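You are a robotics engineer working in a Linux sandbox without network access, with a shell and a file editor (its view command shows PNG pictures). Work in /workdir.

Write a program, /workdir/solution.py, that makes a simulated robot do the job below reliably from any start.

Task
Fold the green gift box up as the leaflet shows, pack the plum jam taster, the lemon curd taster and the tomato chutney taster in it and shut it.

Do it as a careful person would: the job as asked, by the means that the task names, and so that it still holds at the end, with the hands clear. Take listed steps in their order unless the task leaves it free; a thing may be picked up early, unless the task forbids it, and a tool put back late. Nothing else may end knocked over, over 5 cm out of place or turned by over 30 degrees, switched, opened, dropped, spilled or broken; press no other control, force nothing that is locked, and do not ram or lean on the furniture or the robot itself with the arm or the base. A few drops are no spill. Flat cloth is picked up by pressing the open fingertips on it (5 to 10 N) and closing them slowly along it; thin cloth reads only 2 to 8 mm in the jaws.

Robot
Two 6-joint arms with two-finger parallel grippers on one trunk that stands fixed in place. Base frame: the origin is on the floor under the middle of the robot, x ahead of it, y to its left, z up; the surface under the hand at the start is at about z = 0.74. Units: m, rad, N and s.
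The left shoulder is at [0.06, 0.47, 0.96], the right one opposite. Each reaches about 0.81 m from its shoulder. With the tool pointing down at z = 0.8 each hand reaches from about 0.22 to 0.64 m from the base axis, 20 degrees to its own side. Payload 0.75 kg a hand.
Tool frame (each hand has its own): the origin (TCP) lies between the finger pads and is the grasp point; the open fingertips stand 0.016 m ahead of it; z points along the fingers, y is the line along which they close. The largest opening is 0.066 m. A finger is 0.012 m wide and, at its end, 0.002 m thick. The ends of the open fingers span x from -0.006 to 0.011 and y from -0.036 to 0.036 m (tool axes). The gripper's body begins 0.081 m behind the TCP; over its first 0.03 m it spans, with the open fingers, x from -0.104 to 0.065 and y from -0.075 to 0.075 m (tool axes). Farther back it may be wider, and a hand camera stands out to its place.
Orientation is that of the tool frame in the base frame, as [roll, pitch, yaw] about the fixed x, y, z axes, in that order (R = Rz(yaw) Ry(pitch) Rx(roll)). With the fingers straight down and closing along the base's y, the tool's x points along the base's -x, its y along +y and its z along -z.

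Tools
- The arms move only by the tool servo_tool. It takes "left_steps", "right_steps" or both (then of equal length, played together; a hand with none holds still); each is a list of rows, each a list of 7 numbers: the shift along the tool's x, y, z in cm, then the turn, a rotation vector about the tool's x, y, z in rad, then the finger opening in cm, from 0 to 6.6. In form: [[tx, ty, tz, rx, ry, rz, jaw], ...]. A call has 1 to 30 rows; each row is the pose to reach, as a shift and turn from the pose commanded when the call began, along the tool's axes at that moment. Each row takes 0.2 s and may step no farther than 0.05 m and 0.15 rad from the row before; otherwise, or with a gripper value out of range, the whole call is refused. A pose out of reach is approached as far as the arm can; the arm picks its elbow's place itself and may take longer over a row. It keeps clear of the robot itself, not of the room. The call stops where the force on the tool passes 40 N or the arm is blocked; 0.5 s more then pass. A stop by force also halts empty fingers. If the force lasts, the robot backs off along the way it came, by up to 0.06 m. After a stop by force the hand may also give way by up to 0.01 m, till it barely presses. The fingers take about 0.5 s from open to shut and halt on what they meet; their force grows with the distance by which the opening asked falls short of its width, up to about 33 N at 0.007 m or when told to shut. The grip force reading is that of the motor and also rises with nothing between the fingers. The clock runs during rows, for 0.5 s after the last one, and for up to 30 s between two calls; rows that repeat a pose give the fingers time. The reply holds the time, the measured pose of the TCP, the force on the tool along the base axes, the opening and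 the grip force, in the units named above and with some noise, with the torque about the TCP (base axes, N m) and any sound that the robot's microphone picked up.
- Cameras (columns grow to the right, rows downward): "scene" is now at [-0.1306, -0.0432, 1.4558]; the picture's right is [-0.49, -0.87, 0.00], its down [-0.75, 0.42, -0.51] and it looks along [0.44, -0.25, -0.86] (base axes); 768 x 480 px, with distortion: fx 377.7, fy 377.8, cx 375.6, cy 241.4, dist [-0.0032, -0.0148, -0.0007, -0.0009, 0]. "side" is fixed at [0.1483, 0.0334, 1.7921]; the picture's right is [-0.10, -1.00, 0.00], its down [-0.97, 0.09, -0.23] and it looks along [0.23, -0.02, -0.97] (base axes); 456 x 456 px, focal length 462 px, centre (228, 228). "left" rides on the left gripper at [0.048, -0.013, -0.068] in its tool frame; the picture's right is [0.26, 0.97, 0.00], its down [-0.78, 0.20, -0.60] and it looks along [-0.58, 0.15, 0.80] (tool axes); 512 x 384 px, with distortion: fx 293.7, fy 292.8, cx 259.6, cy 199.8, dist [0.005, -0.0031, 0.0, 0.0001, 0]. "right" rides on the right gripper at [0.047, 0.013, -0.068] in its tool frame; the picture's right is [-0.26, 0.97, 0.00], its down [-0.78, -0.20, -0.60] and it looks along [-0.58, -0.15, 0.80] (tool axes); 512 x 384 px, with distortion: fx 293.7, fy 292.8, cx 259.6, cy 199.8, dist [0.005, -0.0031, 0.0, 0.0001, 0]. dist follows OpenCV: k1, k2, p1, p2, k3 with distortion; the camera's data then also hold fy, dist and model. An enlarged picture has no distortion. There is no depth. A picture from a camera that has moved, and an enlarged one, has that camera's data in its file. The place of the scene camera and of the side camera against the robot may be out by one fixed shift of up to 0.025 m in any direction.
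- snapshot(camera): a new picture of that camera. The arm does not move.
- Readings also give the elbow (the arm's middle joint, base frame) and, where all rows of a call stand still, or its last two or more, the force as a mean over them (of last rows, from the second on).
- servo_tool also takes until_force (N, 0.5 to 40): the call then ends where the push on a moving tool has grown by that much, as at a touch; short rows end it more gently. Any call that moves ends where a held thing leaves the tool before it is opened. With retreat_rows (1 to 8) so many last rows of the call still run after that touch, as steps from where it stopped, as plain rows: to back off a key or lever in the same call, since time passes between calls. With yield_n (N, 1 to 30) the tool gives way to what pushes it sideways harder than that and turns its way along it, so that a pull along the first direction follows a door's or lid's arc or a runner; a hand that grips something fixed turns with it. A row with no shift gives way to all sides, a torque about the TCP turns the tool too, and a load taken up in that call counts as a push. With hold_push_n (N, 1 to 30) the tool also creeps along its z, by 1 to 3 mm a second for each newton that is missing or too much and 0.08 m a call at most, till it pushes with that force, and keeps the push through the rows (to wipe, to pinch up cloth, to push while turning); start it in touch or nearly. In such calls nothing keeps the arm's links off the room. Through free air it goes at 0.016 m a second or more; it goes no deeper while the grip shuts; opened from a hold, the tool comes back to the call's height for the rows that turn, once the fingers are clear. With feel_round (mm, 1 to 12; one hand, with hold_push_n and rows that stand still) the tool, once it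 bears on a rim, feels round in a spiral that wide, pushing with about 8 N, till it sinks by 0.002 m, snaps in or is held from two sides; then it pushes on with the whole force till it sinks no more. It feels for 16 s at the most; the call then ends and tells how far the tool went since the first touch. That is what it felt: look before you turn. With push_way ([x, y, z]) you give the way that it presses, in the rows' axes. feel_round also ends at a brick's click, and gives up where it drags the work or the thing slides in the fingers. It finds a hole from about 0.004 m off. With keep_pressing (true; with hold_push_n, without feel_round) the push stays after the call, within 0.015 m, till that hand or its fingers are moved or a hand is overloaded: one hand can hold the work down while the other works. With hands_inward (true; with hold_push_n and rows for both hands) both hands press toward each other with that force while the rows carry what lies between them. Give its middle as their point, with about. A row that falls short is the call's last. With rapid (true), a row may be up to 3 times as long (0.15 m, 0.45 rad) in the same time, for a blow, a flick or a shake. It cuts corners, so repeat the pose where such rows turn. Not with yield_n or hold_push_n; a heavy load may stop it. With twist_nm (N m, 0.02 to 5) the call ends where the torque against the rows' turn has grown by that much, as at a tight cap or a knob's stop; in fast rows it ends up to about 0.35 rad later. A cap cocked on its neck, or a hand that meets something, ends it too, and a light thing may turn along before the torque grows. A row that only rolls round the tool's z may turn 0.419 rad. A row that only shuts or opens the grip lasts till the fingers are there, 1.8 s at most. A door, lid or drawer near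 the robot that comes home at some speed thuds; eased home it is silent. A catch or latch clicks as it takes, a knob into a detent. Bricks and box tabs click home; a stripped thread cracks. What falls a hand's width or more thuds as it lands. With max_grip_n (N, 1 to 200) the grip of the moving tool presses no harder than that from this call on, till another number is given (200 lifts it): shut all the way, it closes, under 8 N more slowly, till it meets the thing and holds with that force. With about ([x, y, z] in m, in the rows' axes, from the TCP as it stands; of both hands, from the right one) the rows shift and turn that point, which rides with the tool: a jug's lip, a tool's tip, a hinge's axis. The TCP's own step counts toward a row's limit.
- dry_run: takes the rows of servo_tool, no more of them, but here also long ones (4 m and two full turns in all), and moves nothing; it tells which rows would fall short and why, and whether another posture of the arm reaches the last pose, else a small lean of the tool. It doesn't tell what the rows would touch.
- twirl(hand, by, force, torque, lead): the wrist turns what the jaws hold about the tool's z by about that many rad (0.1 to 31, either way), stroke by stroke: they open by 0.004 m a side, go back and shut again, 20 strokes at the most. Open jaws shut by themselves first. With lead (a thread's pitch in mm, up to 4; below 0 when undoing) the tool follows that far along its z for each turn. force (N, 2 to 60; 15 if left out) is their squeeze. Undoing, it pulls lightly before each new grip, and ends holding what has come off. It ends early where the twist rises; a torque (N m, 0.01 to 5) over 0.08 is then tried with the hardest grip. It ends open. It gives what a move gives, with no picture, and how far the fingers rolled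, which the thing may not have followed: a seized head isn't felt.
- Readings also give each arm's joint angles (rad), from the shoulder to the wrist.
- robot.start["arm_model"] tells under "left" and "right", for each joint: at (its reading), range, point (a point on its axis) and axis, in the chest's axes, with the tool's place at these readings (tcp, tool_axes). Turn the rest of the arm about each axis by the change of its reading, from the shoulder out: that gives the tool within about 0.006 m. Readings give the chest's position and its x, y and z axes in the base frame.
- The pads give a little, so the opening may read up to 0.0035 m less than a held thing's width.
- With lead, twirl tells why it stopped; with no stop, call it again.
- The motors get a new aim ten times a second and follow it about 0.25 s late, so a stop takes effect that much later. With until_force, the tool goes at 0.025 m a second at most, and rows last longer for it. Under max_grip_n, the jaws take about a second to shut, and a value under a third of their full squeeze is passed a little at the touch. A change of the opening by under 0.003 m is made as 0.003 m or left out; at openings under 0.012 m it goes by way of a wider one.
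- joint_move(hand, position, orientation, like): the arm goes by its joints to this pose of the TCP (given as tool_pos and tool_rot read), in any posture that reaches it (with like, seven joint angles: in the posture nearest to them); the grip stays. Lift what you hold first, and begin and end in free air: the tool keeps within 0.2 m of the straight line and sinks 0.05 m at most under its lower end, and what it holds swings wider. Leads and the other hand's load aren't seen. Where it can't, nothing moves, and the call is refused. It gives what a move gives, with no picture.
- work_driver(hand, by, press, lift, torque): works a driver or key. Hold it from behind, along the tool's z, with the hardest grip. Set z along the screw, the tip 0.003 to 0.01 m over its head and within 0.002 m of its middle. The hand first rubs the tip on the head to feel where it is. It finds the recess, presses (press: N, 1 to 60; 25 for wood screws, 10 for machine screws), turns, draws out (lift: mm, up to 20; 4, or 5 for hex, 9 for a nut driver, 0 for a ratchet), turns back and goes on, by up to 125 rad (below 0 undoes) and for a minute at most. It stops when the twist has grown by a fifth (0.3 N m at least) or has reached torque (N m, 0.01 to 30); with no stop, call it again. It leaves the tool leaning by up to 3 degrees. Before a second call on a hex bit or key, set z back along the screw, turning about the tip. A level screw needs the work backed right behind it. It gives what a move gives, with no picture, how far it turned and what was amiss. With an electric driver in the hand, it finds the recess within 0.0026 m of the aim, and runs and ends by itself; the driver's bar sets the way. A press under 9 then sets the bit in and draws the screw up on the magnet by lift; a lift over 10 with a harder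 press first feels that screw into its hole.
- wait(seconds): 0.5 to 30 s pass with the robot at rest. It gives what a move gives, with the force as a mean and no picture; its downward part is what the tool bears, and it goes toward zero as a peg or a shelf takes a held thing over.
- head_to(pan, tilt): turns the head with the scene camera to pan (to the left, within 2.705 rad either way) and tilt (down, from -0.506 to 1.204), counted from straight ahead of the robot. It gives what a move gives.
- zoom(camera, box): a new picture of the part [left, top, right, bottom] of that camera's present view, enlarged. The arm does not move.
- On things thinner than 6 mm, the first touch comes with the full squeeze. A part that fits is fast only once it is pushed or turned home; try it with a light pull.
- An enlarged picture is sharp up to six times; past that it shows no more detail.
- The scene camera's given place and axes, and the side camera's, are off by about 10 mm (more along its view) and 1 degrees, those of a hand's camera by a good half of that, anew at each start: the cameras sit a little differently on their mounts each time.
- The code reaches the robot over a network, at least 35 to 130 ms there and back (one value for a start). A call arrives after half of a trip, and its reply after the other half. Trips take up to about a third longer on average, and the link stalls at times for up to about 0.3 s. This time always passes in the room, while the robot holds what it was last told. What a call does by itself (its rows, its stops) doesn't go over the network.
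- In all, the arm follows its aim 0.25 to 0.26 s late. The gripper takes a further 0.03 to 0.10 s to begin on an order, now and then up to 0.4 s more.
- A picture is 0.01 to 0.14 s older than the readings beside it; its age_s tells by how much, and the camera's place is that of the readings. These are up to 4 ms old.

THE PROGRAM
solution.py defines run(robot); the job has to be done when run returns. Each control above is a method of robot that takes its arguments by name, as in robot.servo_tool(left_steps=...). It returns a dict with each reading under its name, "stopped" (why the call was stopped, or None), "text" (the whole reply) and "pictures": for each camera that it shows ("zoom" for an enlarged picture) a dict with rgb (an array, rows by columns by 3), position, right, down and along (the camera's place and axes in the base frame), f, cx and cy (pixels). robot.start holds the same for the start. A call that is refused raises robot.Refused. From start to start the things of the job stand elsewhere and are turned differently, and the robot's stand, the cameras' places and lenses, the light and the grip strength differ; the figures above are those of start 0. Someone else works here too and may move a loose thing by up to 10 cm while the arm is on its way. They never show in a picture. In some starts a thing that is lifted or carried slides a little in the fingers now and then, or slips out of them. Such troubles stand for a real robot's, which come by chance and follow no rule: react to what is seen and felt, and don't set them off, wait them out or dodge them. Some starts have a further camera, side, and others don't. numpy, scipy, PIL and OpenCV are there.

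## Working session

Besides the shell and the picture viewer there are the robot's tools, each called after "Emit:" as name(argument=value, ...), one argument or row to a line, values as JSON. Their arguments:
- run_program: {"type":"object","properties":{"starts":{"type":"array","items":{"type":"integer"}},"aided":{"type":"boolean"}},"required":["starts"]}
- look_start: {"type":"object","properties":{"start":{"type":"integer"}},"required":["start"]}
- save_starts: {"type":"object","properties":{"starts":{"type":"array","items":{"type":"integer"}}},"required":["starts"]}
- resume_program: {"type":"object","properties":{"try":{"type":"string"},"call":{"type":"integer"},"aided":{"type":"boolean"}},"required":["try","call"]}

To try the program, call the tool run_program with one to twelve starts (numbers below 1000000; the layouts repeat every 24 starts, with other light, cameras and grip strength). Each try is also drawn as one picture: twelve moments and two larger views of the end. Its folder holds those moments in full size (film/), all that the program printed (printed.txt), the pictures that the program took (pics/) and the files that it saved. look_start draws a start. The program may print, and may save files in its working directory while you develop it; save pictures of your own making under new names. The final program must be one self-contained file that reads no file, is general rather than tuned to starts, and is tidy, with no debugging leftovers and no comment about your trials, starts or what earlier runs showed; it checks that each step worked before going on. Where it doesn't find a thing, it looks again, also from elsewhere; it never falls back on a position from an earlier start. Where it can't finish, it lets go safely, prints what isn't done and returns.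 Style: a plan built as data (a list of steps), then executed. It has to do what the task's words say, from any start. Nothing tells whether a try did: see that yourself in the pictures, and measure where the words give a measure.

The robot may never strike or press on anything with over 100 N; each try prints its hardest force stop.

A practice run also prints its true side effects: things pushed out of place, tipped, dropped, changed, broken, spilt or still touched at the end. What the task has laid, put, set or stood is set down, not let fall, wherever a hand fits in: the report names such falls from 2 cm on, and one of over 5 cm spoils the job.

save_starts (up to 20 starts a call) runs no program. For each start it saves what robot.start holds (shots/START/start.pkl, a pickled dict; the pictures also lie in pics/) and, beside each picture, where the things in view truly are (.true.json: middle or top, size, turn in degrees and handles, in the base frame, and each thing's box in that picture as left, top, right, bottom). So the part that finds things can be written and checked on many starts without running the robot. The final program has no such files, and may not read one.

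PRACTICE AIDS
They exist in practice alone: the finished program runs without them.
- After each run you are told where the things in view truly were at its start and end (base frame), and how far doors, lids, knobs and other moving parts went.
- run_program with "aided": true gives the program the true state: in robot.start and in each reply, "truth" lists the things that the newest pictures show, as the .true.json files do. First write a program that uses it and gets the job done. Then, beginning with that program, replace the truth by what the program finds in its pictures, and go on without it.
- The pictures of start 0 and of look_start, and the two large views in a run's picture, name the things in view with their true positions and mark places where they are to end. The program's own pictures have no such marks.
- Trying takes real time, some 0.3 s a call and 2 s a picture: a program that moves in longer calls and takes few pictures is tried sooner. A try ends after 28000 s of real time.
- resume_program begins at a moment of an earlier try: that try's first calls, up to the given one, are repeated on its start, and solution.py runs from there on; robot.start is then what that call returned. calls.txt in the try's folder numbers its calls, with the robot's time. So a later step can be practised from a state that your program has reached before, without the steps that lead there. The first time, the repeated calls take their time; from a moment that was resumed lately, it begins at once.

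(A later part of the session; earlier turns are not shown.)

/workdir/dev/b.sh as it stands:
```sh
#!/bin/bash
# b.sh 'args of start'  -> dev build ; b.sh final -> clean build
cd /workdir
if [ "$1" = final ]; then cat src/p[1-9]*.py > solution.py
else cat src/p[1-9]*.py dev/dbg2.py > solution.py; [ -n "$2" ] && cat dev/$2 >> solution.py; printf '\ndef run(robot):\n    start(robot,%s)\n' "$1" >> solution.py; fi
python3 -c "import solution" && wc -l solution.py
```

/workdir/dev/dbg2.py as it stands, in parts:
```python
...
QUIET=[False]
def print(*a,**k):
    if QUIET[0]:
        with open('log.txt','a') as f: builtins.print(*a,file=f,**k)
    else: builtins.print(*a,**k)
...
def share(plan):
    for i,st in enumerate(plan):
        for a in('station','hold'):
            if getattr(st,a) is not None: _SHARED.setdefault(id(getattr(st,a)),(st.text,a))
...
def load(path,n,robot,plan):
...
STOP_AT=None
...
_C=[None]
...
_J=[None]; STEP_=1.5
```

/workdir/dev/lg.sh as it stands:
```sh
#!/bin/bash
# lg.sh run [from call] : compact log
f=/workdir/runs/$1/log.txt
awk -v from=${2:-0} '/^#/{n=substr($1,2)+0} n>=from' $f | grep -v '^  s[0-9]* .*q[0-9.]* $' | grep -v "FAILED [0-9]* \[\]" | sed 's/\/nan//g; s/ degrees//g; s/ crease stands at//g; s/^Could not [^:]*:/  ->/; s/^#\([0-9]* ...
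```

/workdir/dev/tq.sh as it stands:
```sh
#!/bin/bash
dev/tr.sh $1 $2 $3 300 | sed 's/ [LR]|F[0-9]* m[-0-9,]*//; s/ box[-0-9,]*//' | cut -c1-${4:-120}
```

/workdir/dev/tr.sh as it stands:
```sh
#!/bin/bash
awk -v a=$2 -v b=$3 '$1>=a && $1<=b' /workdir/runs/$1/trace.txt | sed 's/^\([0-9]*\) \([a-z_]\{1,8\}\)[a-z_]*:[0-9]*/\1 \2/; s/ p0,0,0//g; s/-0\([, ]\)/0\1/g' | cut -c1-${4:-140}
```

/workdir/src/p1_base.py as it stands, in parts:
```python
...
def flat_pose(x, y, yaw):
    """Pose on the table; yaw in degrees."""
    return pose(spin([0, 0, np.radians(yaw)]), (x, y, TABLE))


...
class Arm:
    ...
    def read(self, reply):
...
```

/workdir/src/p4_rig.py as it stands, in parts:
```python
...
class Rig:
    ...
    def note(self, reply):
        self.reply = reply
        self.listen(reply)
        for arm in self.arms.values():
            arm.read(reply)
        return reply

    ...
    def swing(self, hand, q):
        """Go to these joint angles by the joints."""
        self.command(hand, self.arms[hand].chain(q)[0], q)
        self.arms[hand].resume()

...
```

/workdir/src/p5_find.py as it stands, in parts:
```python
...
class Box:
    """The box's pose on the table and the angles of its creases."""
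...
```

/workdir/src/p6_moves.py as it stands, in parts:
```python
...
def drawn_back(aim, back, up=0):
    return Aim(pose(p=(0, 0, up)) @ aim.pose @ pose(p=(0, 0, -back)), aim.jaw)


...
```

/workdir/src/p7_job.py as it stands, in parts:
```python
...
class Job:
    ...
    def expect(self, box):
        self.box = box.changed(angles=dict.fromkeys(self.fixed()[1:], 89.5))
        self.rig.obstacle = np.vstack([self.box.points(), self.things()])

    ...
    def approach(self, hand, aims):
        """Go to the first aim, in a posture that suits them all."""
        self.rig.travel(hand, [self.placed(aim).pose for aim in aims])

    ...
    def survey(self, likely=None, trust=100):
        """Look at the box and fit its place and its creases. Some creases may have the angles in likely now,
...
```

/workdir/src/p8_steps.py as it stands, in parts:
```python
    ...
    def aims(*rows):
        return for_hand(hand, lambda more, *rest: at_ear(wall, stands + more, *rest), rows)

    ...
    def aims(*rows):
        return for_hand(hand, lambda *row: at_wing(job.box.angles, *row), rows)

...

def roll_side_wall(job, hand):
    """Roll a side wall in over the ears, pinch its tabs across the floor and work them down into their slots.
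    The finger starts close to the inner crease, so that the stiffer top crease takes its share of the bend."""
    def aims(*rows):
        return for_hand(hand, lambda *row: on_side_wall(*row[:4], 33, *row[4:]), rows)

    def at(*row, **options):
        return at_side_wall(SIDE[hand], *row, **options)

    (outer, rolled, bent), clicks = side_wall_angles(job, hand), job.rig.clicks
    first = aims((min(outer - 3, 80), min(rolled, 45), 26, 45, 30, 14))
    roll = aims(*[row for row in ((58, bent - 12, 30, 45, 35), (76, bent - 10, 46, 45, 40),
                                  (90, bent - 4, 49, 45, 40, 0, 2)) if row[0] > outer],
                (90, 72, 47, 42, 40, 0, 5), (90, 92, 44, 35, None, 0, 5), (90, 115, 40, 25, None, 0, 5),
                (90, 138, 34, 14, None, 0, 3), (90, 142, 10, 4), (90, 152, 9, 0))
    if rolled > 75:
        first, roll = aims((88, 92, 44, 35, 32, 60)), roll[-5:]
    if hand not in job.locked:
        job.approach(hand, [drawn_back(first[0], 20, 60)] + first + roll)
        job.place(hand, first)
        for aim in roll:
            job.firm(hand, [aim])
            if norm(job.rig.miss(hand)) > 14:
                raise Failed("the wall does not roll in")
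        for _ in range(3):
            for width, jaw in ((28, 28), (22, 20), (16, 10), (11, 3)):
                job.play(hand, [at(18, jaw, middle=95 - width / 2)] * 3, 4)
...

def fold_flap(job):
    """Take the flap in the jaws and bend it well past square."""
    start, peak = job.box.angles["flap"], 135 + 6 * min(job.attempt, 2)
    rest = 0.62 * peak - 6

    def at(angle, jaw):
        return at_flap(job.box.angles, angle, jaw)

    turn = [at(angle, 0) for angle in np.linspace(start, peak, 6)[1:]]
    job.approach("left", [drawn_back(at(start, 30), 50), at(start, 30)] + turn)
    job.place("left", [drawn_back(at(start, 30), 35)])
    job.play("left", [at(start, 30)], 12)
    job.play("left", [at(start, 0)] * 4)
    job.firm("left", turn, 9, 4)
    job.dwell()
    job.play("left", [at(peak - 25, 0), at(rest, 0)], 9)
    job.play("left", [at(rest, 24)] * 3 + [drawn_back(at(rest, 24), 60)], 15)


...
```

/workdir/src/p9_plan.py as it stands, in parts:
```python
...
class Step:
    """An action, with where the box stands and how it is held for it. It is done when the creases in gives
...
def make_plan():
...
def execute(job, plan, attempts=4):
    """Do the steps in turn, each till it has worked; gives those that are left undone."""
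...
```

Emit:
resume_program(
  try="108_start145",
  call=582,
  aided=true,
)

```text
start 145: the program ran to its end; ended at 927 s after 3 calls; force stops 0; side effects: gift lid is still touched; gift right inner is still touched; picture: runs/112_start145/film.png
truly, at the start (base frame, m): green gift box middle [0.363, 0.147, 0.741], turned -58.0 degrees; plum jam taster middle [0.5, -0.157, 0.764], turned 157.0 degrees; green gift box inside top [0.367, 0.149, 0.743], turned -58.0 degrees; lemon curd taster middle [0.475, -0.215, 0.764], turned 157.0 degrees; tomato chutney taster middle [0.45, -0.273, 0.764], turned 157.0 degrees; green gift box front wall middle [0.288, 0.101, 0.741], turned to 0.0 degrees (shut 90.0, open 0.0); green gift box right front ear middle [0.349, 0.003, 0.741], turned to -0.0 degrees (shut 90.0, open 0.0); taster tray middle [0.475, -0.215, 0.746], turned 157.0 degrees; green gift box right outer wall middle [0.429, 0.04, 0.741], turned to -0.0 degrees (shut 90.0, open 0.0); green gift box left front ear middle [0.228, 0.199, 0.741], turned to -0.0 degrees (shut 90.0, open 0.0); green gift box back wall middle [0.439, 0.194, 0.741], turned to -0.0 degrees (shut 90.0, open 0.0); green gift box right wall top middle [0.448, 0.009, 0.741], turned to 0.0 degrees (shut 90.0, open 0.0); green gift box left outer wall middle [0.297, 0.254, 0.741], turned to -0.0 degrees (shut 90.0, open 0.0); green gift box right back ear middle [0.498, 0.095, 0.741], turned to 0.0 degrees (shut 90.0, open 0.0); green gift box right inner wall middle [0.466, -0.021, 0.741], turned to 0.0 degrees (shut 90.0, open 0.0); green gift box left wall top middle [0.278, 0.285, 0.741], turned to 0.0 degrees (shut 90.0, open 0.0)
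truly, at the end (base frame, m): green gift box middle [0.33, 0.127, 0.741], turned -89.0 degrees; plum jam taster middle [0.5, -0.157, 0.764], turned 157.0 degrees; green gift box inside top [0.334, 0.127, 0.743], turned -89.0 degrees; lemon curd taster middle [0.475, -0.215, 0.764], turned 157.0 degrees; tomato chutney taster middle [0.45, -0.273, 0.764], turned 157.0 degrees; green gift box right wall top middle [0.332, 0.035, 0.81], turned to 12.9 degrees (shut 90.0, open 0.0); green gift box left lid wing middle [0.389, 0.234, 0.861], turned to 1.2 degrees (shut 90.0, open 0.0); green gift box right inner wall middle [0.331, 0.065, 0.825], turned to 55.5 degrees (shut 90.0, open 0.0); green gift box right outer wall middle [0.332, 0.034, 0.774], turned to 90.4 degrees (shut 90.0, open 0.0); green gift box right front ear middle [0.3, 0.037, 0.773], turned to 92.8 degrees (shut 90.0, open 0.0); green gift box right back ear middle [0.365, 0.038, 0.774], turned to 91.0 degrees (shut 90.0, open 0.0); green gift box left back ear middle [0.362, 0.218, 0.774], turned to 89.2 degrees (shut 90.0, open 0.0); green gift box right lid wing middle [0.393, 0.022, 0.862], turned to 1.3 degrees (shut 90.0, open 0.0); green gift box lid middle [0.392, 0.128, 0.861], turned to 1.5 degrees (shut 90.0, open 0.0); green gift box back wall middle [0.389, 0.128, 0.774], turned to 86.8 degrees (shut 90.0, open 0.0); green gift box left front ear middle [0.296, 0.215, 0.773], turned to 92.7 degrees (shut 90.0, open 0.0)
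truly, parts that move: green gift box front wall turns from 90 (shut) to 0 (open) degrees: 0 at the start, 0 to 0 on the way, 0 at the end; green gift box right front ear turns from 90 (shut) to 0 (open) degrees: -0 at the start, -0 to 92.8 on the way, 92.8 at the end; green gift box right outer wall turns from 90 (shut) to 0 (open) degrees: -0 at the start, -0 to 90.4 on the way, 90.4 at the end; green gift box left front ear turns from 90 (shut) to 0 (open) degrees: -0 at the start, -0 to 92.7 on the way, 92.7 at the end; green gift box back wall turns from 90 (shut) to 0 (open) degrees: -0 at the start, -0 to 86.8 on the way, 86.8 at the end; green gift box right wall top turns from 90 (shut) to 0 (open) degrees: 0 at the start, 0 to 13 on the way, 12.9 at the end; green gift box left outer wall turns from 90 (shut) to 0 (open) degrees: -0 at the start, -0 to 0.2 on the way, 0.2 at the end; green gift box right back ear turns from 90 (shut) to 0 (open) degrees: 0 at the start, 0 to 91 on the way, 91 at the end
{'right wall top': 12.9, 'right inner wall': 55.5, 'right outer wall': 90.4, 'right front ear': 92.8, 'right back ear': 91.0, 'right lid wing': 1.3, 'back wall': 86.8, 'left front ear': 92.7}
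[0.33, 0.127, 0.741] -89.0 0
{'right_tool_pos': [0.3323, 0.0209, 0.8157], 'right_force': [-1.6, -5.1, 3.7], 'right_width': 0.041}
```

```bash
cd /workdir; ls runs/11[0-2]_start145/pics; python3 - <<'E'
import cv2,numpy as np,glob
rows=[]
for r in ('111','112','110'):
    z=glob.glob(f'runs/{r}_start145/pics/*zoom.png'); h=sorted(glob.glob(f'runs/{r}_start145/pics/*right.png'))
    a=cv2.resize(cv2.imread(sorted(z)[-1]),(512,320)); b=cv2.imread(h[-1])
    rows.append(np.clip(255*(np.vstack([a,b])/255.)**0.55,0,255).astype(np.uint8))
cv2.imwrite('dev/j.png',np.hstack(rows))
E
```

```text
runs/110_start145/pics:
644_scene.json
644_scene.png
645_zoom.json
645_zoom.png
646_right.json
646_right.png

runs/111_start145/pics:
635_scene.json
635_scene.png
636_zoom.json
636_zoom.png
637_right.json
637_right.png

runs/112_start145/pics:
643_scene.json
643_scene.png
644_zoom.json
644_zoom.png
645_right.json
645_right.png
```

View /workdir/dev/j.png

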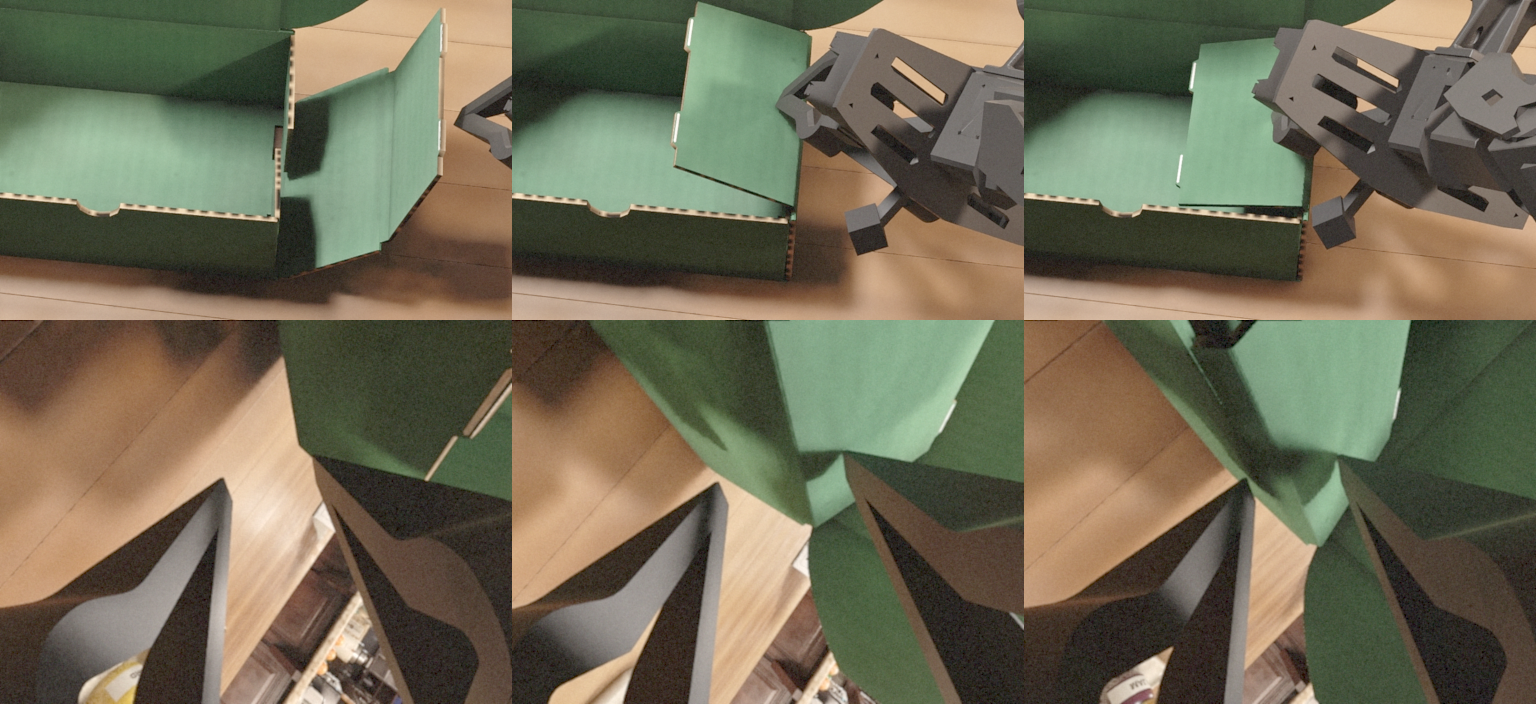

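```bash
cd /workdir && ls runs/109_start145/ck* | tr '\n' ' '; cat > dev/e61.py <<'E'


def graft(robot, ck=("109_start145", 507), place=(335, 120, 0), angles=None, stop="lift the rim of the left side wall", attempts=1):
    """Resume a plain run with the calibration of a traced run of the same start."""
    global STOP_AT
    QUIET[0]=True; STOP_AT=stop; plan=make_plan(); share(plan)
    job,text=load(*ck,robot,plan); _C[0]=job.rig.robot; _J[0]=job
    job.hold=job.station=None
    job.rig.note(job.rig.robot.wait(seconds=0.5))
    for h in HANDS: job.rig.swing(h,PARKED)
    job.expect(Box(flat_pose(*place),job.box.angles|(angles or {})))
    job.survey({k:job.box.angles[k] for k in ("right outer","right top","right inner","front","back")})
    k=[s.text for s in plan].index(text); plan=[Step('-',lambda job:0)]+plan[k:]
    try: undone=execute(job,plan,attempts)
    except Halt: undone=None
    QUIET[0]=False; print('UNDONE' if undone else 'DONE',job.rig.robot.n,job.rig.robot.t)
start=graft
E
dev/b.sh 'angles={"right outer":40,"right top":10,"right inner":22}' e61.py; sed -n '/^class Sighting/,/^def lid_lies/p' src/p5_find.py src/p3_box.py | sed -n '/def fit/,/def search/p'
```

```text
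runs/109_start145/ck0.pkl runs/109_start145/ck142.pkl runs/109_start145/ck178.pkl runs/109_start145/ck208.pkl runs/109_start145/ck259.pkl runs/109_start145/ck272.pkl runs/109_start145/ck298.pkl runs/109_start145/ck325.pkl runs/109_start145/ck355.pkl runs/109_start145/ck424.pkl runs/109_start145/ck44.pkl runs/109_start145/ck469.pkl runs/109_start145/ck493.pkl runs/109_start145/ck507.pkl runs/109_start145/ck6.pkl runs/109_start145/ck618.pkl 2349 solution.py
    def fit(self, box, doubtful):
        for steps in ((32, 16, 8, 4, 2), (2, 1)):
            box = self.slide(box, steps)
            for name in doubtful:
                box = self.scan(box, name)
        return self.refine(box)


def lid_lies_flush(view, box):
```

Emit:
resume_program(
  try="108_start145",
  call=557,
  aided=true,
)

```text
start 145: the program ran to its end; ended at 1031 s after 99 calls; force stops 0; side effects: none; picture: runs/113_start145/film.png
truly, at the start (base frame, m): green gift box middle [0.363, 0.147, 0.741], turned -58.0 degrees; plum jam taster middle [0.5, -0.157, 0.764], turned 157.0 degrees; green gift box inside top [0.367, 0.149, 0.743], turned -58.0 degrees; lemon curd taster middle [0.475, -0.215, 0.764], turned 157.0 degrees; tomato chutney taster middle [0.45, -0.273, 0.764], turned 157.0 degrees; green gift box front wall middle [0.288, 0.101, 0.741], turned to 0.0 degrees (shut 90.0, open 0.0); green gift box right front ear middle [0.349, 0.003, 0.741], turned to -0.0 degrees (shut 90.0, open 0.0); taster tray middle [0.475, -0.215, 0.746], turned 157.0 degrees; green gift box right outer wall middle [0.429, 0.04, 0.741], turned to -0.0 degrees (shut 90.0, open 0.0); green gift box left front ear middle [0.228, 0.199, 0.741], turned to -0.0 degrees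 (shut 90.0, open 0.0); green gift box back wall middle [0.439, 0.194, 0.741], turned to -0.0 degrees (shut 90.0, open 0.0); green gift box right wall top middle [0.448, 0.009, 0.741], turned to 0.0 degrees (shut 90.0, open 0.0); green gift box left outer wall middle [0.297, 0.254, 0.741], turned to -0.0 degrees (shut 90.0, open 0.0); green gift box right back ear middle [0.498, 0.095, 0.741], turned to 0.0 degrees (shut 90.0, open 0.0); green gift box right inner wall middle [0.466, -0.021, 0.741], turned to 0.0 degrees (shut 90.0, open 0.0); green gift box left wall top middle [0.278, 0.285, 0.741], turned to 0.0 degrees (shut 90.0, open 0.0)
truly, at the end (base frame, m): green gift box middle [0.33, 0.128, 0.741], turned -89.0 degrees; plum jam taster middle [0.5, -0.157, 0.764], turned 157.0 degrees; green gift box inside top [0.334, 0.128, 0.743], turned -89.0 degrees; lemon curd taster middle [0.475, -0.215, 0.764], turned 157.0 degrees; tomato chutney taster middle [0.45, -0.273, 0.764], turned 157.0 degrees; green gift box left lid wing middle [0.415, 0.235, 0.858], turned to 1.2 degrees (shut 90.0, open 0.0); green gift box left inner wall middle [0.328, 0.325, 0.743], turned to 0.0 degrees (shut 90.0, open 0.0); green gift box left wall top middle [0.328, 0.29, 0.742], turned to 0.7 degrees (shut 90.0, open 0.0); green gift box left back ear middle [0.369, 0.219, 0.778], turned to 89.2 degrees (shut 90.0, open 0.0); green gift box left outer wall middle [0.329, 0.254, 0.742], turned to 0.5 degrees (shut 90.0, open 0.0); green gift box left front ear middle [0.296, 0.217, 0.773], turned to 92.6 degrees (shut 90.0, open 0.0); green gift box tuck flap middle [0.437, 0.129, 0.939], turned to -0.0 degrees (shut 90.0, open 0.0); green gift box lid middle [0.416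, 0.129, 0.858], turned to 0.3 degrees (shut 90.0, open 0.0)
truly, parts that move: green gift box front wall turns from 90 (shut) to 0 (open) degrees: 0 at the start, 0 to 147.2 on the way, 88.2 at the end; green gift box right front ear turns from 90 (shut) to 0 (open) degrees: -0 at the start, -28.5 to 156.2 on the way, 88.6 at the end; green gift box right outer wall turns from 90 (shut) to 0 (open) degrees: -0 at the start, -0 to 90.5 on the way, 48.9 at the end; green gift box left front ear turns from 90 (shut) to 0 (open) degrees: -0 at the start, -28.9 to 157.4 on the way, 92.6 at the end; green gift box back wall turns from 90 (shut) to 0 (open) degrees: -0 at the start, -0 to 132.4 on the way, 75.4 at the end; green gift box right wall top turns from 90 (shut) to 0 (open) degrees: 0 at the start, -0.2 to 60.7 on the way, 33.8 at the end; green gift box left outer wall turns from 90 (shut) to 0 (open) degrees: -0 at the start, -0 to 2.9 on the way, 0.5 at the end; green gift box right back ear turns from 90 (shut) to 0 (open) degrees: 0 at the start, 0 to 146.7 on the way, 86.8 at the end
UNDONE 606 1030.8
```

```bash
cd /workdir; dev/lg.sh 113_start145; dev/tq.sh 113_start145 500 700 120 | grep roll_sid
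```

```text
  s511 err[ 8 -5]-0 q0.70 row=39 rwt=12 riw=24 fw=87 bw=71
#511 -
#511 roll right side wall in
  STOP 555 row 3 (right hand): slid
  STOP 581 row 3 (right hand): slid
  s603 err[ 9 -4]-1 q0.67 row=47 rwt=88 riw=25
  -> right outer 47, right top 88, right inner 25.
  s606 err[ 9 -5]-1 q0.43 row=47 rwt=91 riw=23
526 roll_sid R[-26,-623,304] m20.4,420.5,-169.6 F1,0,1 w29 riw=33
527 roll_sid R[5,-189,66] m-1.0,-0.2,-0.1 F-1,-1,1 w29 row=40
528 roll_sid R[5,-189,66] m-0.3,0.4,-0.6 F-1,0,1 w29
529 roll_sid R[5,-134,80] m1.0,-1.0,-1.8 F-1,-4,1 w35 riw=35 rwt=2 row=65 rfe=93
530 roll_sid R[5,-134,80] m0.5,-0.4,-2.3 p-1,-2,2 F-1,-3,2 w35
531 roll_sid R[5,-134,80] m0.2,-0.2,-2.3 p-3,-4,4 F0,-2,0 w35
532 roll_sid R[5,-134,80] m0.2,-0.2,-2.3 p-3,-4,4 F0,-2,1 w35
533 roll_sid R[5,-115,69] m2.4,-0.9,1.4 F-2,-4,2 w41 rbe=88 riw=37 row=81
534 roll_sid R[5,-115,69] m2.2,-0.4,1.4 p0,1,-1 F0,-5,2 w41
535 roll_sid R[5,-115,69] m1.6,0.5,0.2 p0,1,-2 F-1,-5,3 w41 riw=39
536 roll_sid R[5,-95,65] m0.7,-1.9,-0.8 p0,1,-2 F-1,-8,5 w41 rbe=92 riw=55 rwt=14 row=90
537 roll_sid R[5,-95,65] m0.7,1.0,0.4 p1,4,-3 F-2,-6,5 w41
538 roll_sid R[5,-92,63] m0.1,-0.3,-0.2 p0,2,-5 F0,-4,5 w41 riw=66
539 roll_sid R[5,-83,64] m1.0,-3.1,-1.6 p0,0,-5 F-2,-4,6 w30 riw=86 rwt=20
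540 roll_sid R[5,-83,64] m1.0,-2.1,-1.8 p2,3,-6 F-2,-3,5 w30
541 roll_sid R[5,-83,64] m1.2,-0.9,-1.3 p2,4,-6 F0,-5,4 w30 rwt=18
542 roll_sid R[5,-81,56] m2.2,-6.7,-3.7 p0,-2,-5 F-1,-3,4 w30 rbe=89 riw=115 row=85 rfe=91
543 roll_sid R[5,-81,56] m2.6,-4.2,-3.5 p2,2,-5 F0,-3,4 w30 riw=113 rwt=16
544 roll_sid R[5,-81,56] m2.4,-2.7,-3.1 p1,2,-4 F-1,-3,1 w30 rwt=14
545 roll_sid R[5,-81,56] m2.4,-1.9,-2.9 p0,1,-2 F-1,-3,2 w30 row=87
546 roll_sid R[5,-81,46] m2.5,-4.4,0.3 p0,-2,-2 F-2,-1,4 w27 riw=130 rwt=15 row=89
547 roll_sid R[5,-81,46] m2.2,-3.9,-1.4 p1,1,-4 F0,-4,3 w27
548 roll_sid R[5,-81,46] m2.2,-1.7,-0.8 p2,2,-4 F-1,-3,2 w27 riw=128
549 roll_sid R[5,-81,46] m2.1,-0.9,-0.7 p1,2,-4 F-1,-3,3 w27
550 roll_sid R[5,-74,28] m0.0,-0.0,3.0 F-2,-4,2 w41
551 roll_sid R[5,-74,28] m-0.1,-0.4,0.5 p1,1,-2 F-2,-4,3 w41
552 roll_sid R[5,-78,23] m-0.1,0.0,2.4 F-2,-5,2 w34 riw=137
553 roll_sid R[5,-78,23] m-0.4,-0.4,0.4 p1,1,-2 F-1,-4,2 w34
554 roll_sid R[5,-81,18] m0.3,1.7,4.5 F0,4,-2 w27 rwt=22 row=90
555 roll_sid R[5,-84,18] m1.3,1.5,4.8 F-1,2,0 w20 riw=129 rwt=36
558 roll_sid R[5,-84,18] m2.0,1.1,5.0 F0,3,-2 w20
559 roll_sid R[5,-87,18] m2.1,0.9,5.0 F-1,2,1 w12 riw=126 rwt=48
560 roll_sid R[5,-90,18] m2.1,1.7,4.1 F0,5,0 w8 riw=122 rwt=57
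562 roll_sid R[5,-90,18] m2.4,1.4,4.4 F0,3,0 w9
563 roll_sid R[5,-90,16] m2.6,2.0,6.2 p0,0,-4 F0,0,10 w9
564 roll_sid R[5,-90,13] m1.8,2.1,3.1 p0,0,-8 F1,1,9 w9 rwt=61
565 roll_sid R[5,-90,10] m1.3,2.0,1.3 p0,0,-12 F2,2,10 w9 riw=119
566 roll_sid R[5,-90,10] m3.3,1.0,0.9 F-2,-4,1 w20 riw=121 rwt=54
568 roll_sid R[5,-81,18] m-0.3,0.2,-0.9 F-1,-5,1 w26 riw=116 rwt=47
569 roll_sid R[5,-84,18] m-0.1,0.4,-1.7 F1,5,-3 w18 riw=122
570 roll_sid R[5,-87,18] m1.6,0.1,-1.1 F1,4,0 w10 rwt=56
571 roll_sid R[5,-90,18] m2.1,1.9,-1.0 F2,7,0 w8 bw=87 rwt=58
573 roll_sid R[5,-90,18] m2.0,1.8,-0.7 F1,6,0 w8
574 roll_sid R[5,-90,16] m2.2,2.2,0.6 p0,0,-4 F1,4,8 w8 riw=121
575 roll_sid R[5,-90,13] m2.1,2.1,3.4 p0,0,-8 F1,2,13 w8
576 roll_sid R[5,-90,10] m2.1,2.2,6.4 p0,0,-12 F-1,-1,18 w8 rwt=60
577 roll_sid R[5,-90,10] m3.0,2.2,3.2 F-1,-1,2 w20 rwt=54
579 roll_sid R[5,-81,18] m-0.7,-0.5,-0.2 F-1,-4,1 w28 riw=116 rwt=47
580 roll_sid R[5,-84,18] m0.2,1.1,1.3 F1,6,-2 w20 riw=121
581 roll_sid R[5,-87,18] m1.2,0.3,1.1 F1,5,-1 w11 rwt=56
584 roll_sid R[5,-87,18] m1.1,-0.1,1.7 F1,3,0 w10
585 roll_sid R[5,-90,18] m1.4,1.9,1.6 F1,7,0 w8 rwt=58
587 roll_sid R[5,-90,18] m1.4,1.7,1.3 F1,7,0 w8
588 roll_sid R[5,-90,16] m1.9,2.2,3.2 p0,0,-4 F0,3,10 w8
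589 roll_sid R[5,-90,13] m2.0,2.2,6.2 p0,0,-8 F-1,0,14 w8
590 roll_sid R[5,-90,10] m1.8,1.9,9.1 p0,0,-12 F-1,-2,18 w8
591 roll_sid R[5,-90,10] m3.3,3.2,2.5 F-1,-1,2 w20 rwt=53
593 roll_sid R[5,-90,13] m3.1,0.6,3.1 F3,5,-2 w28 rwt=49
594 roll_sid R[5,-88,80] m1.9,-2.3,-1.6 F-2,-5,1 w5 rbe=87 riw=80 rwt=34 row=52 rfe=89
595 roll_sid R[5,-88,80] m2.0,-0.3,2.2 F3,6,-2 w5
596 roll_sid R[5,-88,80] m-0.2,0.3,1.9 F0,-2,1 w5
597 roll_sid R[5,-88,80] m0.2,-1.4,-1.8 F-2,-5,1 w5
598 roll_sid R[5,-88,72] m-0.2,-3.7,-3.4 p0,0,-24 F2,3,28 w5 riw=86 row=49
599 roll_sid R[5,-88,72] m-0.2,-3.8,-3.2 p0,0,-24 F3,2,28 w5
600 roll_sid R[-28,-90,135] m-0.4,0.7,-1.6 F1,4,-2 w5 riw=80
```

```bash
cd /workdir && python3 - <<'E'
s=open('src/p8_steps.py').read()
a=s.index('def roll_side_wall'); b=s.index('def fold_flap')
f=s[a:b]
old=f[f.index('    roll = aims(*[row'):f.index('    if rolled > 75')]
new='''    roll = aims(*[row for row in ((58, bent - 12, 30, 45, 35), (76, bent - 12, INSET - 2, 45, 40),
                                  (90, bent - 6, INSET, 45, 40, 0, 3)) if row[0] > outer],
                (90, 72, INSET, 42, 40, 0, 7), (90, 92, INSET - 2, 35, None, 0, 7), (90, 115, INSET - 8, 25, None, 0, 6),
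                (90, 138, 34, 14, None, 0, 3), (90, 142, 10, 4), (90, 152, 9, 0))
'''
open('dev/e62.py','w').write(open('dev/e61.py').read()+'\nINSET=57\n'+f.replace(old,new))
E
dev/b.sh 'angles={"right outer":40,"right top":10,"right inner":22}' e62.py
```

```text
2399 solution.py
```

Emit:
resume_program(
  try="108_start145",
  call=557,
  aided=true,
)

```text
start 145: the program ran to its end; ended at 994 s after 75 calls; force stops 0; side effects: gift lid is still touched; picture: runs/114_start145/film.png
truly, at the start (base frame, m): green gift box middle [0.363, 0.147, 0.741], turned -58.0 degrees; plum jam taster middle [0.5, -0.157, 0.764], turned 157.0 degrees; green gift box inside top [0.367, 0.149, 0.743], turned -58.0 degrees; lemon curd taster middle [0.475, -0.215, 0.764], turned 157.0 degrees; tomato chutney taster middle [0.45, -0.273, 0.764], turned 157.0 degrees; green gift box front wall middle [0.288, 0.101, 0.741], turned to 0.0 degrees (shut 90.0, open 0.0); green gift box right front ear middle [0.349, 0.003, 0.741], turned to -0.0 degrees (shut 90.0, open 0.0); taster tray middle [0.475, -0.215, 0.746], turned 157.0 degrees; green gift box right outer wall middle [0.429, 0.04, 0.741], turned to -0.0 degrees (shut 90.0, open 0.0); green gift box left front ear middle [0.228, 0.199, 0.741], turned to -0.0 degrees (shut 90.0, open 0.0); green gift box back wall middle [0.439, 0.194, 0.741], turned to -0.0 degrees (shut 90.0, open 0.0); green gift box right wall top middle [0.448, 0.009, 0.741], turned to 0.0 degrees (shut 90.0, open 0.0); green gift box left outer wall middle [0.297, 0.254, 0.741], turned to -0.0 degrees (shut 90.0, open 0.0); green gift box right back ear middle [0.498, 0.095, 0.741], turned to 0.0 degrees (shut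 90.0, open 0.0); green gift box right inner wall middle [0.466, -0.021, 0.741], turned to 0.0 degrees (shut 90.0, open 0.0); green gift box left wall top middle [0.278, 0.285, 0.741], turned to 0.0 degrees (shut 90.0, open 0.0)
truly, at the end (base frame, m): green gift box middle [0.33, 0.128, 0.742], turned -90.0 degrees; plum jam taster middle [0.5, -0.157, 0.764], turned 157.0 degrees; green gift box inside top [0.334, 0.128, 0.743], turned -90.0 degrees; lemon curd taster middle [0.475, -0.215, 0.764], turned 157.0 degrees; tomato chutney taster middle [0.45, -0.273, 0.764], turned 157.0 degrees; green gift box left lid wing middle [0.388, 0.234, 0.862], turned to 1.2 degrees (shut 90.0, open 0.0); green gift box left back ear middle [0.361, 0.218, 0.773], turned to 89.2 degrees (shut 90.0, open 0.0); green gift box lid middle [0.389, 0.128, 0.861], turned to -0.3 degrees (shut 90.0, open 0.0); green gift box back wall middle [0.387, 0.128, 0.774], turned to 89.0 degrees (shut 90.0, open 0.0); green gift box left front ear middle [0.297, 0.216, 0.773], turned to 92.6 degrees (shut 90.0, open 0.0); green gift box left outer wall middle [0.329, 0.254, 0.742], turned to 0.1 degrees (shut 90.0, open 0.0); green gift box left wall top middle [0.329, 0.29, 0.742], turned to 0.7 degrees (shut 90.0, open 0.0); green gift box tuck flap middle [0.391, 0.128, 0.945], turned to -0.0 degrees (shut 90.0, open 0.0); green gift box front wall middle [0.272, 0.127, 0.774], turned to 88.0 degrees (shut 90.0, open 0.0); green gift box left inner wall middle [0.329, 0.325, 0.742], turned to 0.0 degrees (shut 90.0, open 0.0); green gift box right wall top middle [0.33, 0.037, 0.806], turned to 93.8 degrees (shut 90.0, open 0.0)
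truly, parts that move: green gift box front wall turns from 90 (shut) to 0 (open) degrees: 0 at the start, 0 to 88.3 on the way, 88 at the end; green gift box right front ear turns from 90 (shut) to 0 (open) degrees: -0 at the start, -0 to 94.3 on the way, 89.5 at the end; green gift box right outer wall turns from 90 (shut) to 0 (open) degrees: -0 at the start, -0 to 90.6 on the way, 89.6 at the end; green gift box left front ear turns from 90 (shut) to 0 (open) degrees: -0 at the start, -0 to 92.7 on the way, 92.6 at the end; green gift box back wall turns from 90 (shut) to 0 (open) degrees: -0 at the start, -0 to 89 on the way, 89 at the end; green gift box right wall top turns from 90 (shut) to 0 (open) degrees: 0 at the start, 0 to 94.9 on the way, 93.8 at the end; green gift box left outer wall turns from 90 (shut) to 0 (open) degrees: -0 at the start, -0 to 0.2 on the way, 0.1 at the end; green gift box right back ear turns from 90 (shut) to 0 (open) degrees: 0 at the start, 0 to 93.9 on the way, 89.5 at the end
DONE 582 994.1
```

```bash
cd /workdir; dev/lg.sh 114_start145; dev/tr.sh 114_start145 500 700 200 | grep roll_sid | grep -E "rwt|riw" | sed 's/ L|F[0-9]* m[-0-9,]*//; s/roll_sid //; s/ r[bf]e=[0-9]*//g' | head -24
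```

```text
  s511 err[ 8 -5]-0 q0.71 row=39 rwt=12 riw=24 fw=87 bw=71
#511 -
#511 roll right side wall in
  STOP 560 row 3 (right hand): slid
  HEARD 568 click, click
  s582 err[ 9 -4]-0 q0.63 rwt=90/95 row=90 riw=90
528 R[-25,-624,304] m19.2,421.6,-170.0 F0,0,1 w29 box-9,4,1,1 riw=33
532 R[5,-134,80] m1.4,-0.9,-0.8 F-2,-3,2 w35 box-9,4,1,1 riw=35 rwt=2 row=66
536 R[5,-102,61] m-1.1,-2.1,-0.8 p0,2,-3 F-4,-12,8 w41 box-9,4,1,1 riw=38 rwt=26 row=91
537 R[5,-102,61] m0.3,1.9,1.1 p3,6,-5 F-1,-7,5 w41 box-9,4,1,1 riw=44 rwt=24
539 R[5,-102,61] m0.3,2.5,1.1 p-2,-3,-1 F0,0,6 w42 box-9,4,1,1 riw=48 rwt=22
540 R[5,-102,60] m0.1,1.4,1.9 p0,2,-7 F2,-2,7 w42 box-9,4,1,1 riw=53
542 R[5,-102,60] m0.0,1.3,2.0 p-1,0,-7 F1,0,7 w40 box-9,4,1,1 riw=57
544 R[5,-88,68] m0.4,-2.1,-1.2 p0,0,-7 F-1,-3,8 w17 box-9,4,1,1 riw=67 rwt=40 row=89
546 R[5,-85,62] m1.2,-5.4,-3.1 p0,-3,-5 F-2,-3,6 w20 box-9,4,1,1 l=1 riw=64 rwt=70 row=86
548 R[5,-85,62] m1.5,-3.0,-3.2 p2,2,-6 F-2,-4,4 w20 box-9,4,1,1 riw=62 row=88
549 R[5,-85,62] m1.5,-2.3,-3.2 p2,2,-4 F-2,-5,3 w21 box-9,4,1,1 rwt=68
550 R[5,-81,46] m2.6,-4.2,0.7 p0,-2,-2 F-2,-3,4 w27 box-9,4,1,1 riw=66 rwt=78
553 R[5,-81,46] m2.2,-1.9,-0.6 p2,2,-4 F-2,-5,4 w27 box-9,4,1,1 riw=64
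554 R[5,-74,28] m0.9,0.5,3.0 F-2,-5,3 w42 box-9,4,1,1 riw=62 row=90
555 R[5,-74,28] m0.9,0.3,1.4 p0,1,-2 F-1,-4,3 w42 box-9,4,1,1 rwt=80
556 R[5,-78,23] m1.5,0.8,2.1 F-2,-5,3 w35 box-9,4,1,1 riw=65 rwt=86
558 R[5,-81,18] m1.0,2.0,3.8 F1,4,0 w28 box-9,5,1,0 rwt=94
559 R[5,-84,18] m0.5,1.5,4.4 F0,3,0 w21 box-9,5,1,0 riw=80 rwt=86
560 R[5,-87,18] m1.1,-0.5,5.1 F0,2,0 w8 box-8,5,1,0 riw=110 rwt=70
567 R[5,-90,16] m1.1,2.0,6.3 p0,0,-4 F1,1,9 w9 box-9,5,1,0 riw=103 rwt=77
568 R[5,-90,13] m0.6,1.8,3.8 p0,0,-8 F1,-1,11 w9 box-8,5,1,0 riw=100 rwt=80
577 R[5,-88,72] m-2.4,-1.9,-2.9 p0,0,-24 F4,4,28 w5 box-9,4,1,0 riw=88 rwt=92
579 R[-28,-90,135] m-0.3,0.7,1.6 F2,5,-1 w4 box-9,4,2,0 riw=85 rwt=95
```

```bash
cd /workdir && python3 - <<'E'
s=open('src/p8_steps.py').read()
f=s[s.index('def roll_side_wall'):s.index('def fold_flap')].replace('def roll_side_wall','def roll_old')
t=open('dev/e62.py').read().replace('def roll_side_wall','def roll_new')
open('dev/e63.py','w').write(t+f+'\ndef roll_side_wall(job,hand): (roll_new if job.attempt else roll_old)(job,hand)\n')
E
cat > dev/rt.sh <<'E'
#!/bin/bash
dev/lg.sh $1 | grep -E "HEARD|->|^#|STOP.*[^d]$"; dev/tr.sh $1 $2 2000 200 | grep roll_sid | grep -E "[rl]wt|[rl]iw" | sed 's/ [LR]|F[0-9]* m[-0-9,]*//; s/roll_sid //; s/ [rl][bf]e=[0-9]*//g; s/ box[-0-9,]*//; s/ p[-0-9,]* / /' | head -${3:-16}
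E
chmod +x dev/rt.sh; dev/b.sh 'angles={"right outer":40,"right top":10,"right inner":22},attempts=3' e63.py
```

```text
2449 solution.py
```

Emit:
resume_program(
  try="108_start145",
  call=557,
  aided=true,
)

```text
start 145: the program ran to its end; ended at 1306 s after 297 calls; force stops 0; side effects: none; picture: runs/115_start145/film.png
truly, at the start (base frame, m): green gift box middle [0.363, 0.147, 0.741], turned -58.0 degrees; plum jam taster middle [0.5, -0.157, 0.764], turned 157.0 degrees; green gift box inside top [0.367, 0.149, 0.743], turned -58.0 degrees; lemon curd taster middle [0.475, -0.215, 0.764], turned 157.0 degrees; tomato chutney taster middle [0.45, -0.273, 0.764], turned 157.0 degrees; green gift box front wall middle [0.288, 0.101, 0.741], turned to 0.0 degrees (shut 90.0, open 0.0); green gift box right front ear middle [0.349, 0.003, 0.741], turned to -0.0 degrees (shut 90.0, open 0.0); taster tray middle [0.475, -0.215, 0.746], turned 157.0 degrees; green gift box right outer wall middle [0.429, 0.04, 0.741], turned to -0.0 degrees (shut 90.0, open 0.0); green gift box left front ear middle [0.228, 0.199, 0.741], turned to -0.0 degrees (shut 90.0, open 0.0); green gift box back wall middle [0.439, 0.194, 0.741], turned to -0.0 degrees (shut 90.0, open 0.0); green gift box right wall top middle [0.448, 0.009, 0.741], turned to 0.0 degrees (shut 90.0, open 0.0); green gift box left outer wall middle [0.297, 0.254, 0.741], turned to -0.0 degrees (shut 90.0, open 0.0); green gift box right back ear middle [0.498, 0.095, 0.741], turned to 0.0 degrees (shut 90.0, open 0.0); green gift box right inner wall middle [0.466, -0.021, 0.741], turned to 0.0 degrees (shut 90.0, open 0.0); green gift box left wall top middle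 [0.278, 0.285, 0.741], turned to 0.0 degrees (shut 90.0, open 0.0)
truly, at the end (base frame, m): green gift box middle [0.324, 0.122, 0.741], turned -90.0 degrees; plum jam taster middle [0.5, -0.157, 0.764], turned 157.0 degrees; green gift box inside top [0.328, 0.122, 0.743], turned -90.0 degrees; lemon curd taster middle [0.475, -0.215, 0.764], turned 157.0 degrees; tomato chutney taster middle [0.45, -0.273, 0.764], turned 157.0 degrees; green gift box left lid wing middle [0.41, 0.227, 0.858], turned to 1.0 degrees (shut 90.0, open 0.0); green gift box left inner wall middle [0.325, 0.319, 0.743], turned to 0.0 degrees (shut 90.0, open 0.0); green gift box left wall top middle [0.325, 0.284, 0.742], turned to 0.7 degrees (shut 90.0, open 0.0); green gift box left back ear middle [0.364, 0.212, 0.778], turned to 89.1 degrees (shut 90.0, open 0.0); green gift box left outer wall middle [0.325, 0.248, 0.742], turned to 0.5 degrees (shut 90.0, open 0.0); green gift box left front ear middle [0.292, 0.211, 0.773], turned to 92.5 degrees (shut 90.0, open 0.0); green gift box tuck flap middle [0.429, 0.121, 0.939], turned to -0.0 degrees (shut 90.0, open 0.0); green gift box lid middle [0.409, 0.121, 0.858], turned to 1.0 degrees (shut 90.0, open 0.0)
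truly, parts that move: green gift box front wall turns from 90 (shut) to 0 (open) degrees: 0 at the start, 0 to 91.8 on the way, 88.2 at the end; green gift box right front ear turns from 90 (shut) to 0 (open) degrees: -0 at the start, -0 to 110.6 on the way, 89.3 at the end; green gift box right outer wall turns from 90 (shut) to 0 (open) degrees: -0 at the start, -0 to 91 on the way, 50.4 at the end; green gift box left front ear turns from 90 (shut) to 0 (open) degrees: -0 at the start, -0 to 92.7 on the way, 92.5 at the end; green gift box back wall turns from 90 (shut) to 0 (open) degrees: -0 at the start, -0 to 86.8 on the way, 75.6 at the end; green gift box right wall top turns from 90 (shut) to 0 (open) degrees: 0 at the start, 0 to 60.7 on the way, 33.5 at the end; green gift box left outer wall turns from 90 (shut) to 0 (open) degrees: -0 at the start, -0 to 0.5 on the way, 0.5 at the end; green gift box right back ear turns from 90 (shut) to 0 (open) degrees: 0 at the start, 0 to 96.2 on the way, 86.8 at the end
UNDONE 804 1305.7
```

```bash
cd /workdir; dev/rt.sh 115_start145 610 24
```

```text
#511 -
#511 roll right side wall in
  -> right outer 50, right top 86, right inner 26.
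#615 roll right side wall in (try 2)
  -> right outer 50, right top 87, right inner 28.
#701 roll right side wall in (try 3)
  -> right outer 48, right top 87, right inner 27.
```

```bash
cd /workdir && dev/tr.sh 115_start145 615 680 200 | grep roll_new | sed 's/ [LR]|F[0-9]* m[-0-9,]*//; s/roll_new //; s/ [rl][bf]e=[0-9]*//g; s/ box[-0-9,]*//' | head -24
```

```text
628 R[3,-621,302] m-7.0,464.1,-167.6 F1,0,0 w3
629 R[5,-146,64] m-0.4,-0.6,0.3 F-1,-1,1 w32
630 R[5,-88,68] m-1.0,0.4,3.8 p0,0,-7 F-3,-8,13 w16 row=90
631 R[5,-88,68] m-0.7,0.6,3.7 p2,4,-11 F-4,-10,16 w16
632 R[5,-88,68] m-1.0,0.9,3.5 p2,4,-11 F-6,-11,17 w16
633 R[5,-88,68] m-0.8,1.4,3.9 p2,4,-11 F-6,-11,18 w16
634 R[5,-85,62] m-0.6,1.7,10.5 p0,-3,-5 F-5,-6,17 w22
635 R[5,-85,62] m-0.4,1.8,10.4 p2,1,-10 F-6,-8,19 w22
636 R[5,-85,62] m-0.4,1.8,10.4 p2,1,-10 F-5,-9,19 w22
637 R[5,-85,62] m-0.4,1.8,10.4 p2,1,-10 F-5,-9,19 w22
638 R[5,-81,46] m1.9,-4.9,-3.1 p0,-2,-2 F-1,-3,3 w27 riw=108 rwt=44 row=88
639 R[5,-81,46] m1.8,-1.5,-2.6 p0,-1,-2 F0,-1,0 w30 riw=101
640 R[5,-81,46] m1.8,-1.5,-2.8 p0,-2,0 F0,-1,1 w30
641 R[5,-81,46] m0.6,-1.5,-2.5 p-1,-3,2 F1,-2,0 w30
642 R[5,-74,28] m0.5,0.1,0.1 F-1,-5,3 w41 riw=103 rwt=41
643 R[5,-78,23] m-1.5,2.0,-0.2 F-1,-6,2 w35 riw=110 rwt=43
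644 R[5,-78,23] m-1.7,2.1,-0.3 p0,-1,1 F0,-5,2 w35
645 R[5,-78,23] m-1.5,1.4,-0.4 p-1,-2,1 F-1,1,1 w35
646 R[5,-78,23] m-1.3,1.0,-0.3 p-1,-3,2 F0,1,1 w35
647 R[5,-81,18] m-0.0,1.0,1.9 F1,5,-2 w28 riw=116 rwt=45
648 R[5,-84,18] m-0.2,1.2,2.0 F1,5,-2 w18 riw=123 row=90
649 R[5,-87,18] m0.9,0.6,1.9 F1,5,0 w10 riw=121 rwt=57
652 R[5,-87,18] m0.8,0.6,2.0 F1,6,0 w10
653 R[5,-90,18] m1.1,2.3,1.9 F1,7,0 w8 rwt=58
```

```bash
cd /workdir && python3 - <<'E'
p='src/p8_steps.py'; s=open(p).read()
old=s[s.index('    roll = aims(*[row for row in ((58'):s.index('    if hand not in job.locked:\n        job.approach(hand, [drawn_back(first[0], 20, 60)]')]
new='''    over = aims(*[row for row in ((58, bent - 12, 30, 45, 35), (76, bent - 12, 54, 45, 40),
                                  (90, bent - 6, 56, 45, 40, 0, 3)) if row[0] > outer],
                (90, 72, 56, 42, 40, 0, 7), (90, 92, 54, 35, 27, 0, 7))
    if rolled > 75:
        first, over = aims((88, 92, 44, 45, 45, 60)), aims((90, 88, 44, 45), (90, 100, 56, 45, None, 0, 7))
    roll = over + aims((90, 115, 49, 25, None, 0, 6), (90, 138, 34, 14, None, 0, 3), (90, 142, 10, 4), (90, 152, 9, 0))
'''
open(p,'w').write(s.replace(old,new))
E
cat > dev/e64.py <<'E'


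def graft(robot, ck, stop="lift the rim of the left side wall", attempts=1):
    global STOP_AT
    QUIET[0]=True; STOP_AT=stop; plan=make_plan(); share(plan)
    job,text=load(*ck,robot,plan); _C[0]=job.rig.robot; _J[0]=job
    k=[s.text for s in plan].index(text); plan=[Step('-',lambda job:0)]+plan[k:]
    try: undone=execute(job,plan,attempts)
    except Halt: undone=None
    QUIET[0]=False; print('UNDONE' if undone else 'DONE',job.rig.robot.n,job.rig.robot.t)
start=graft
E
dev/b.sh 'ck=("115_start145",615)' e64.py; head -2 runs/115_start145/calls.txt; sed -n 660,668p runs/115_start145/calls.txt | tr '\n' ';'; grep "^#615" runs/115_start145/log.txt
```

```text
2343 solution.py
1 2.1 s joint_move
2 3.8 s joint_move
660 1031.1 s joint_move;661 1035.3 s joint_move;662 1035.5 s zoom;663 1043.1 s servo_tool;664 1045.7 s joint_move;665 1045.8 s zoom;666 1050.4 s zoom;667 1053.6 s joint_move;668 1053.7 s zoom;#615 t1046 roll the right side wall in (try 2)
```

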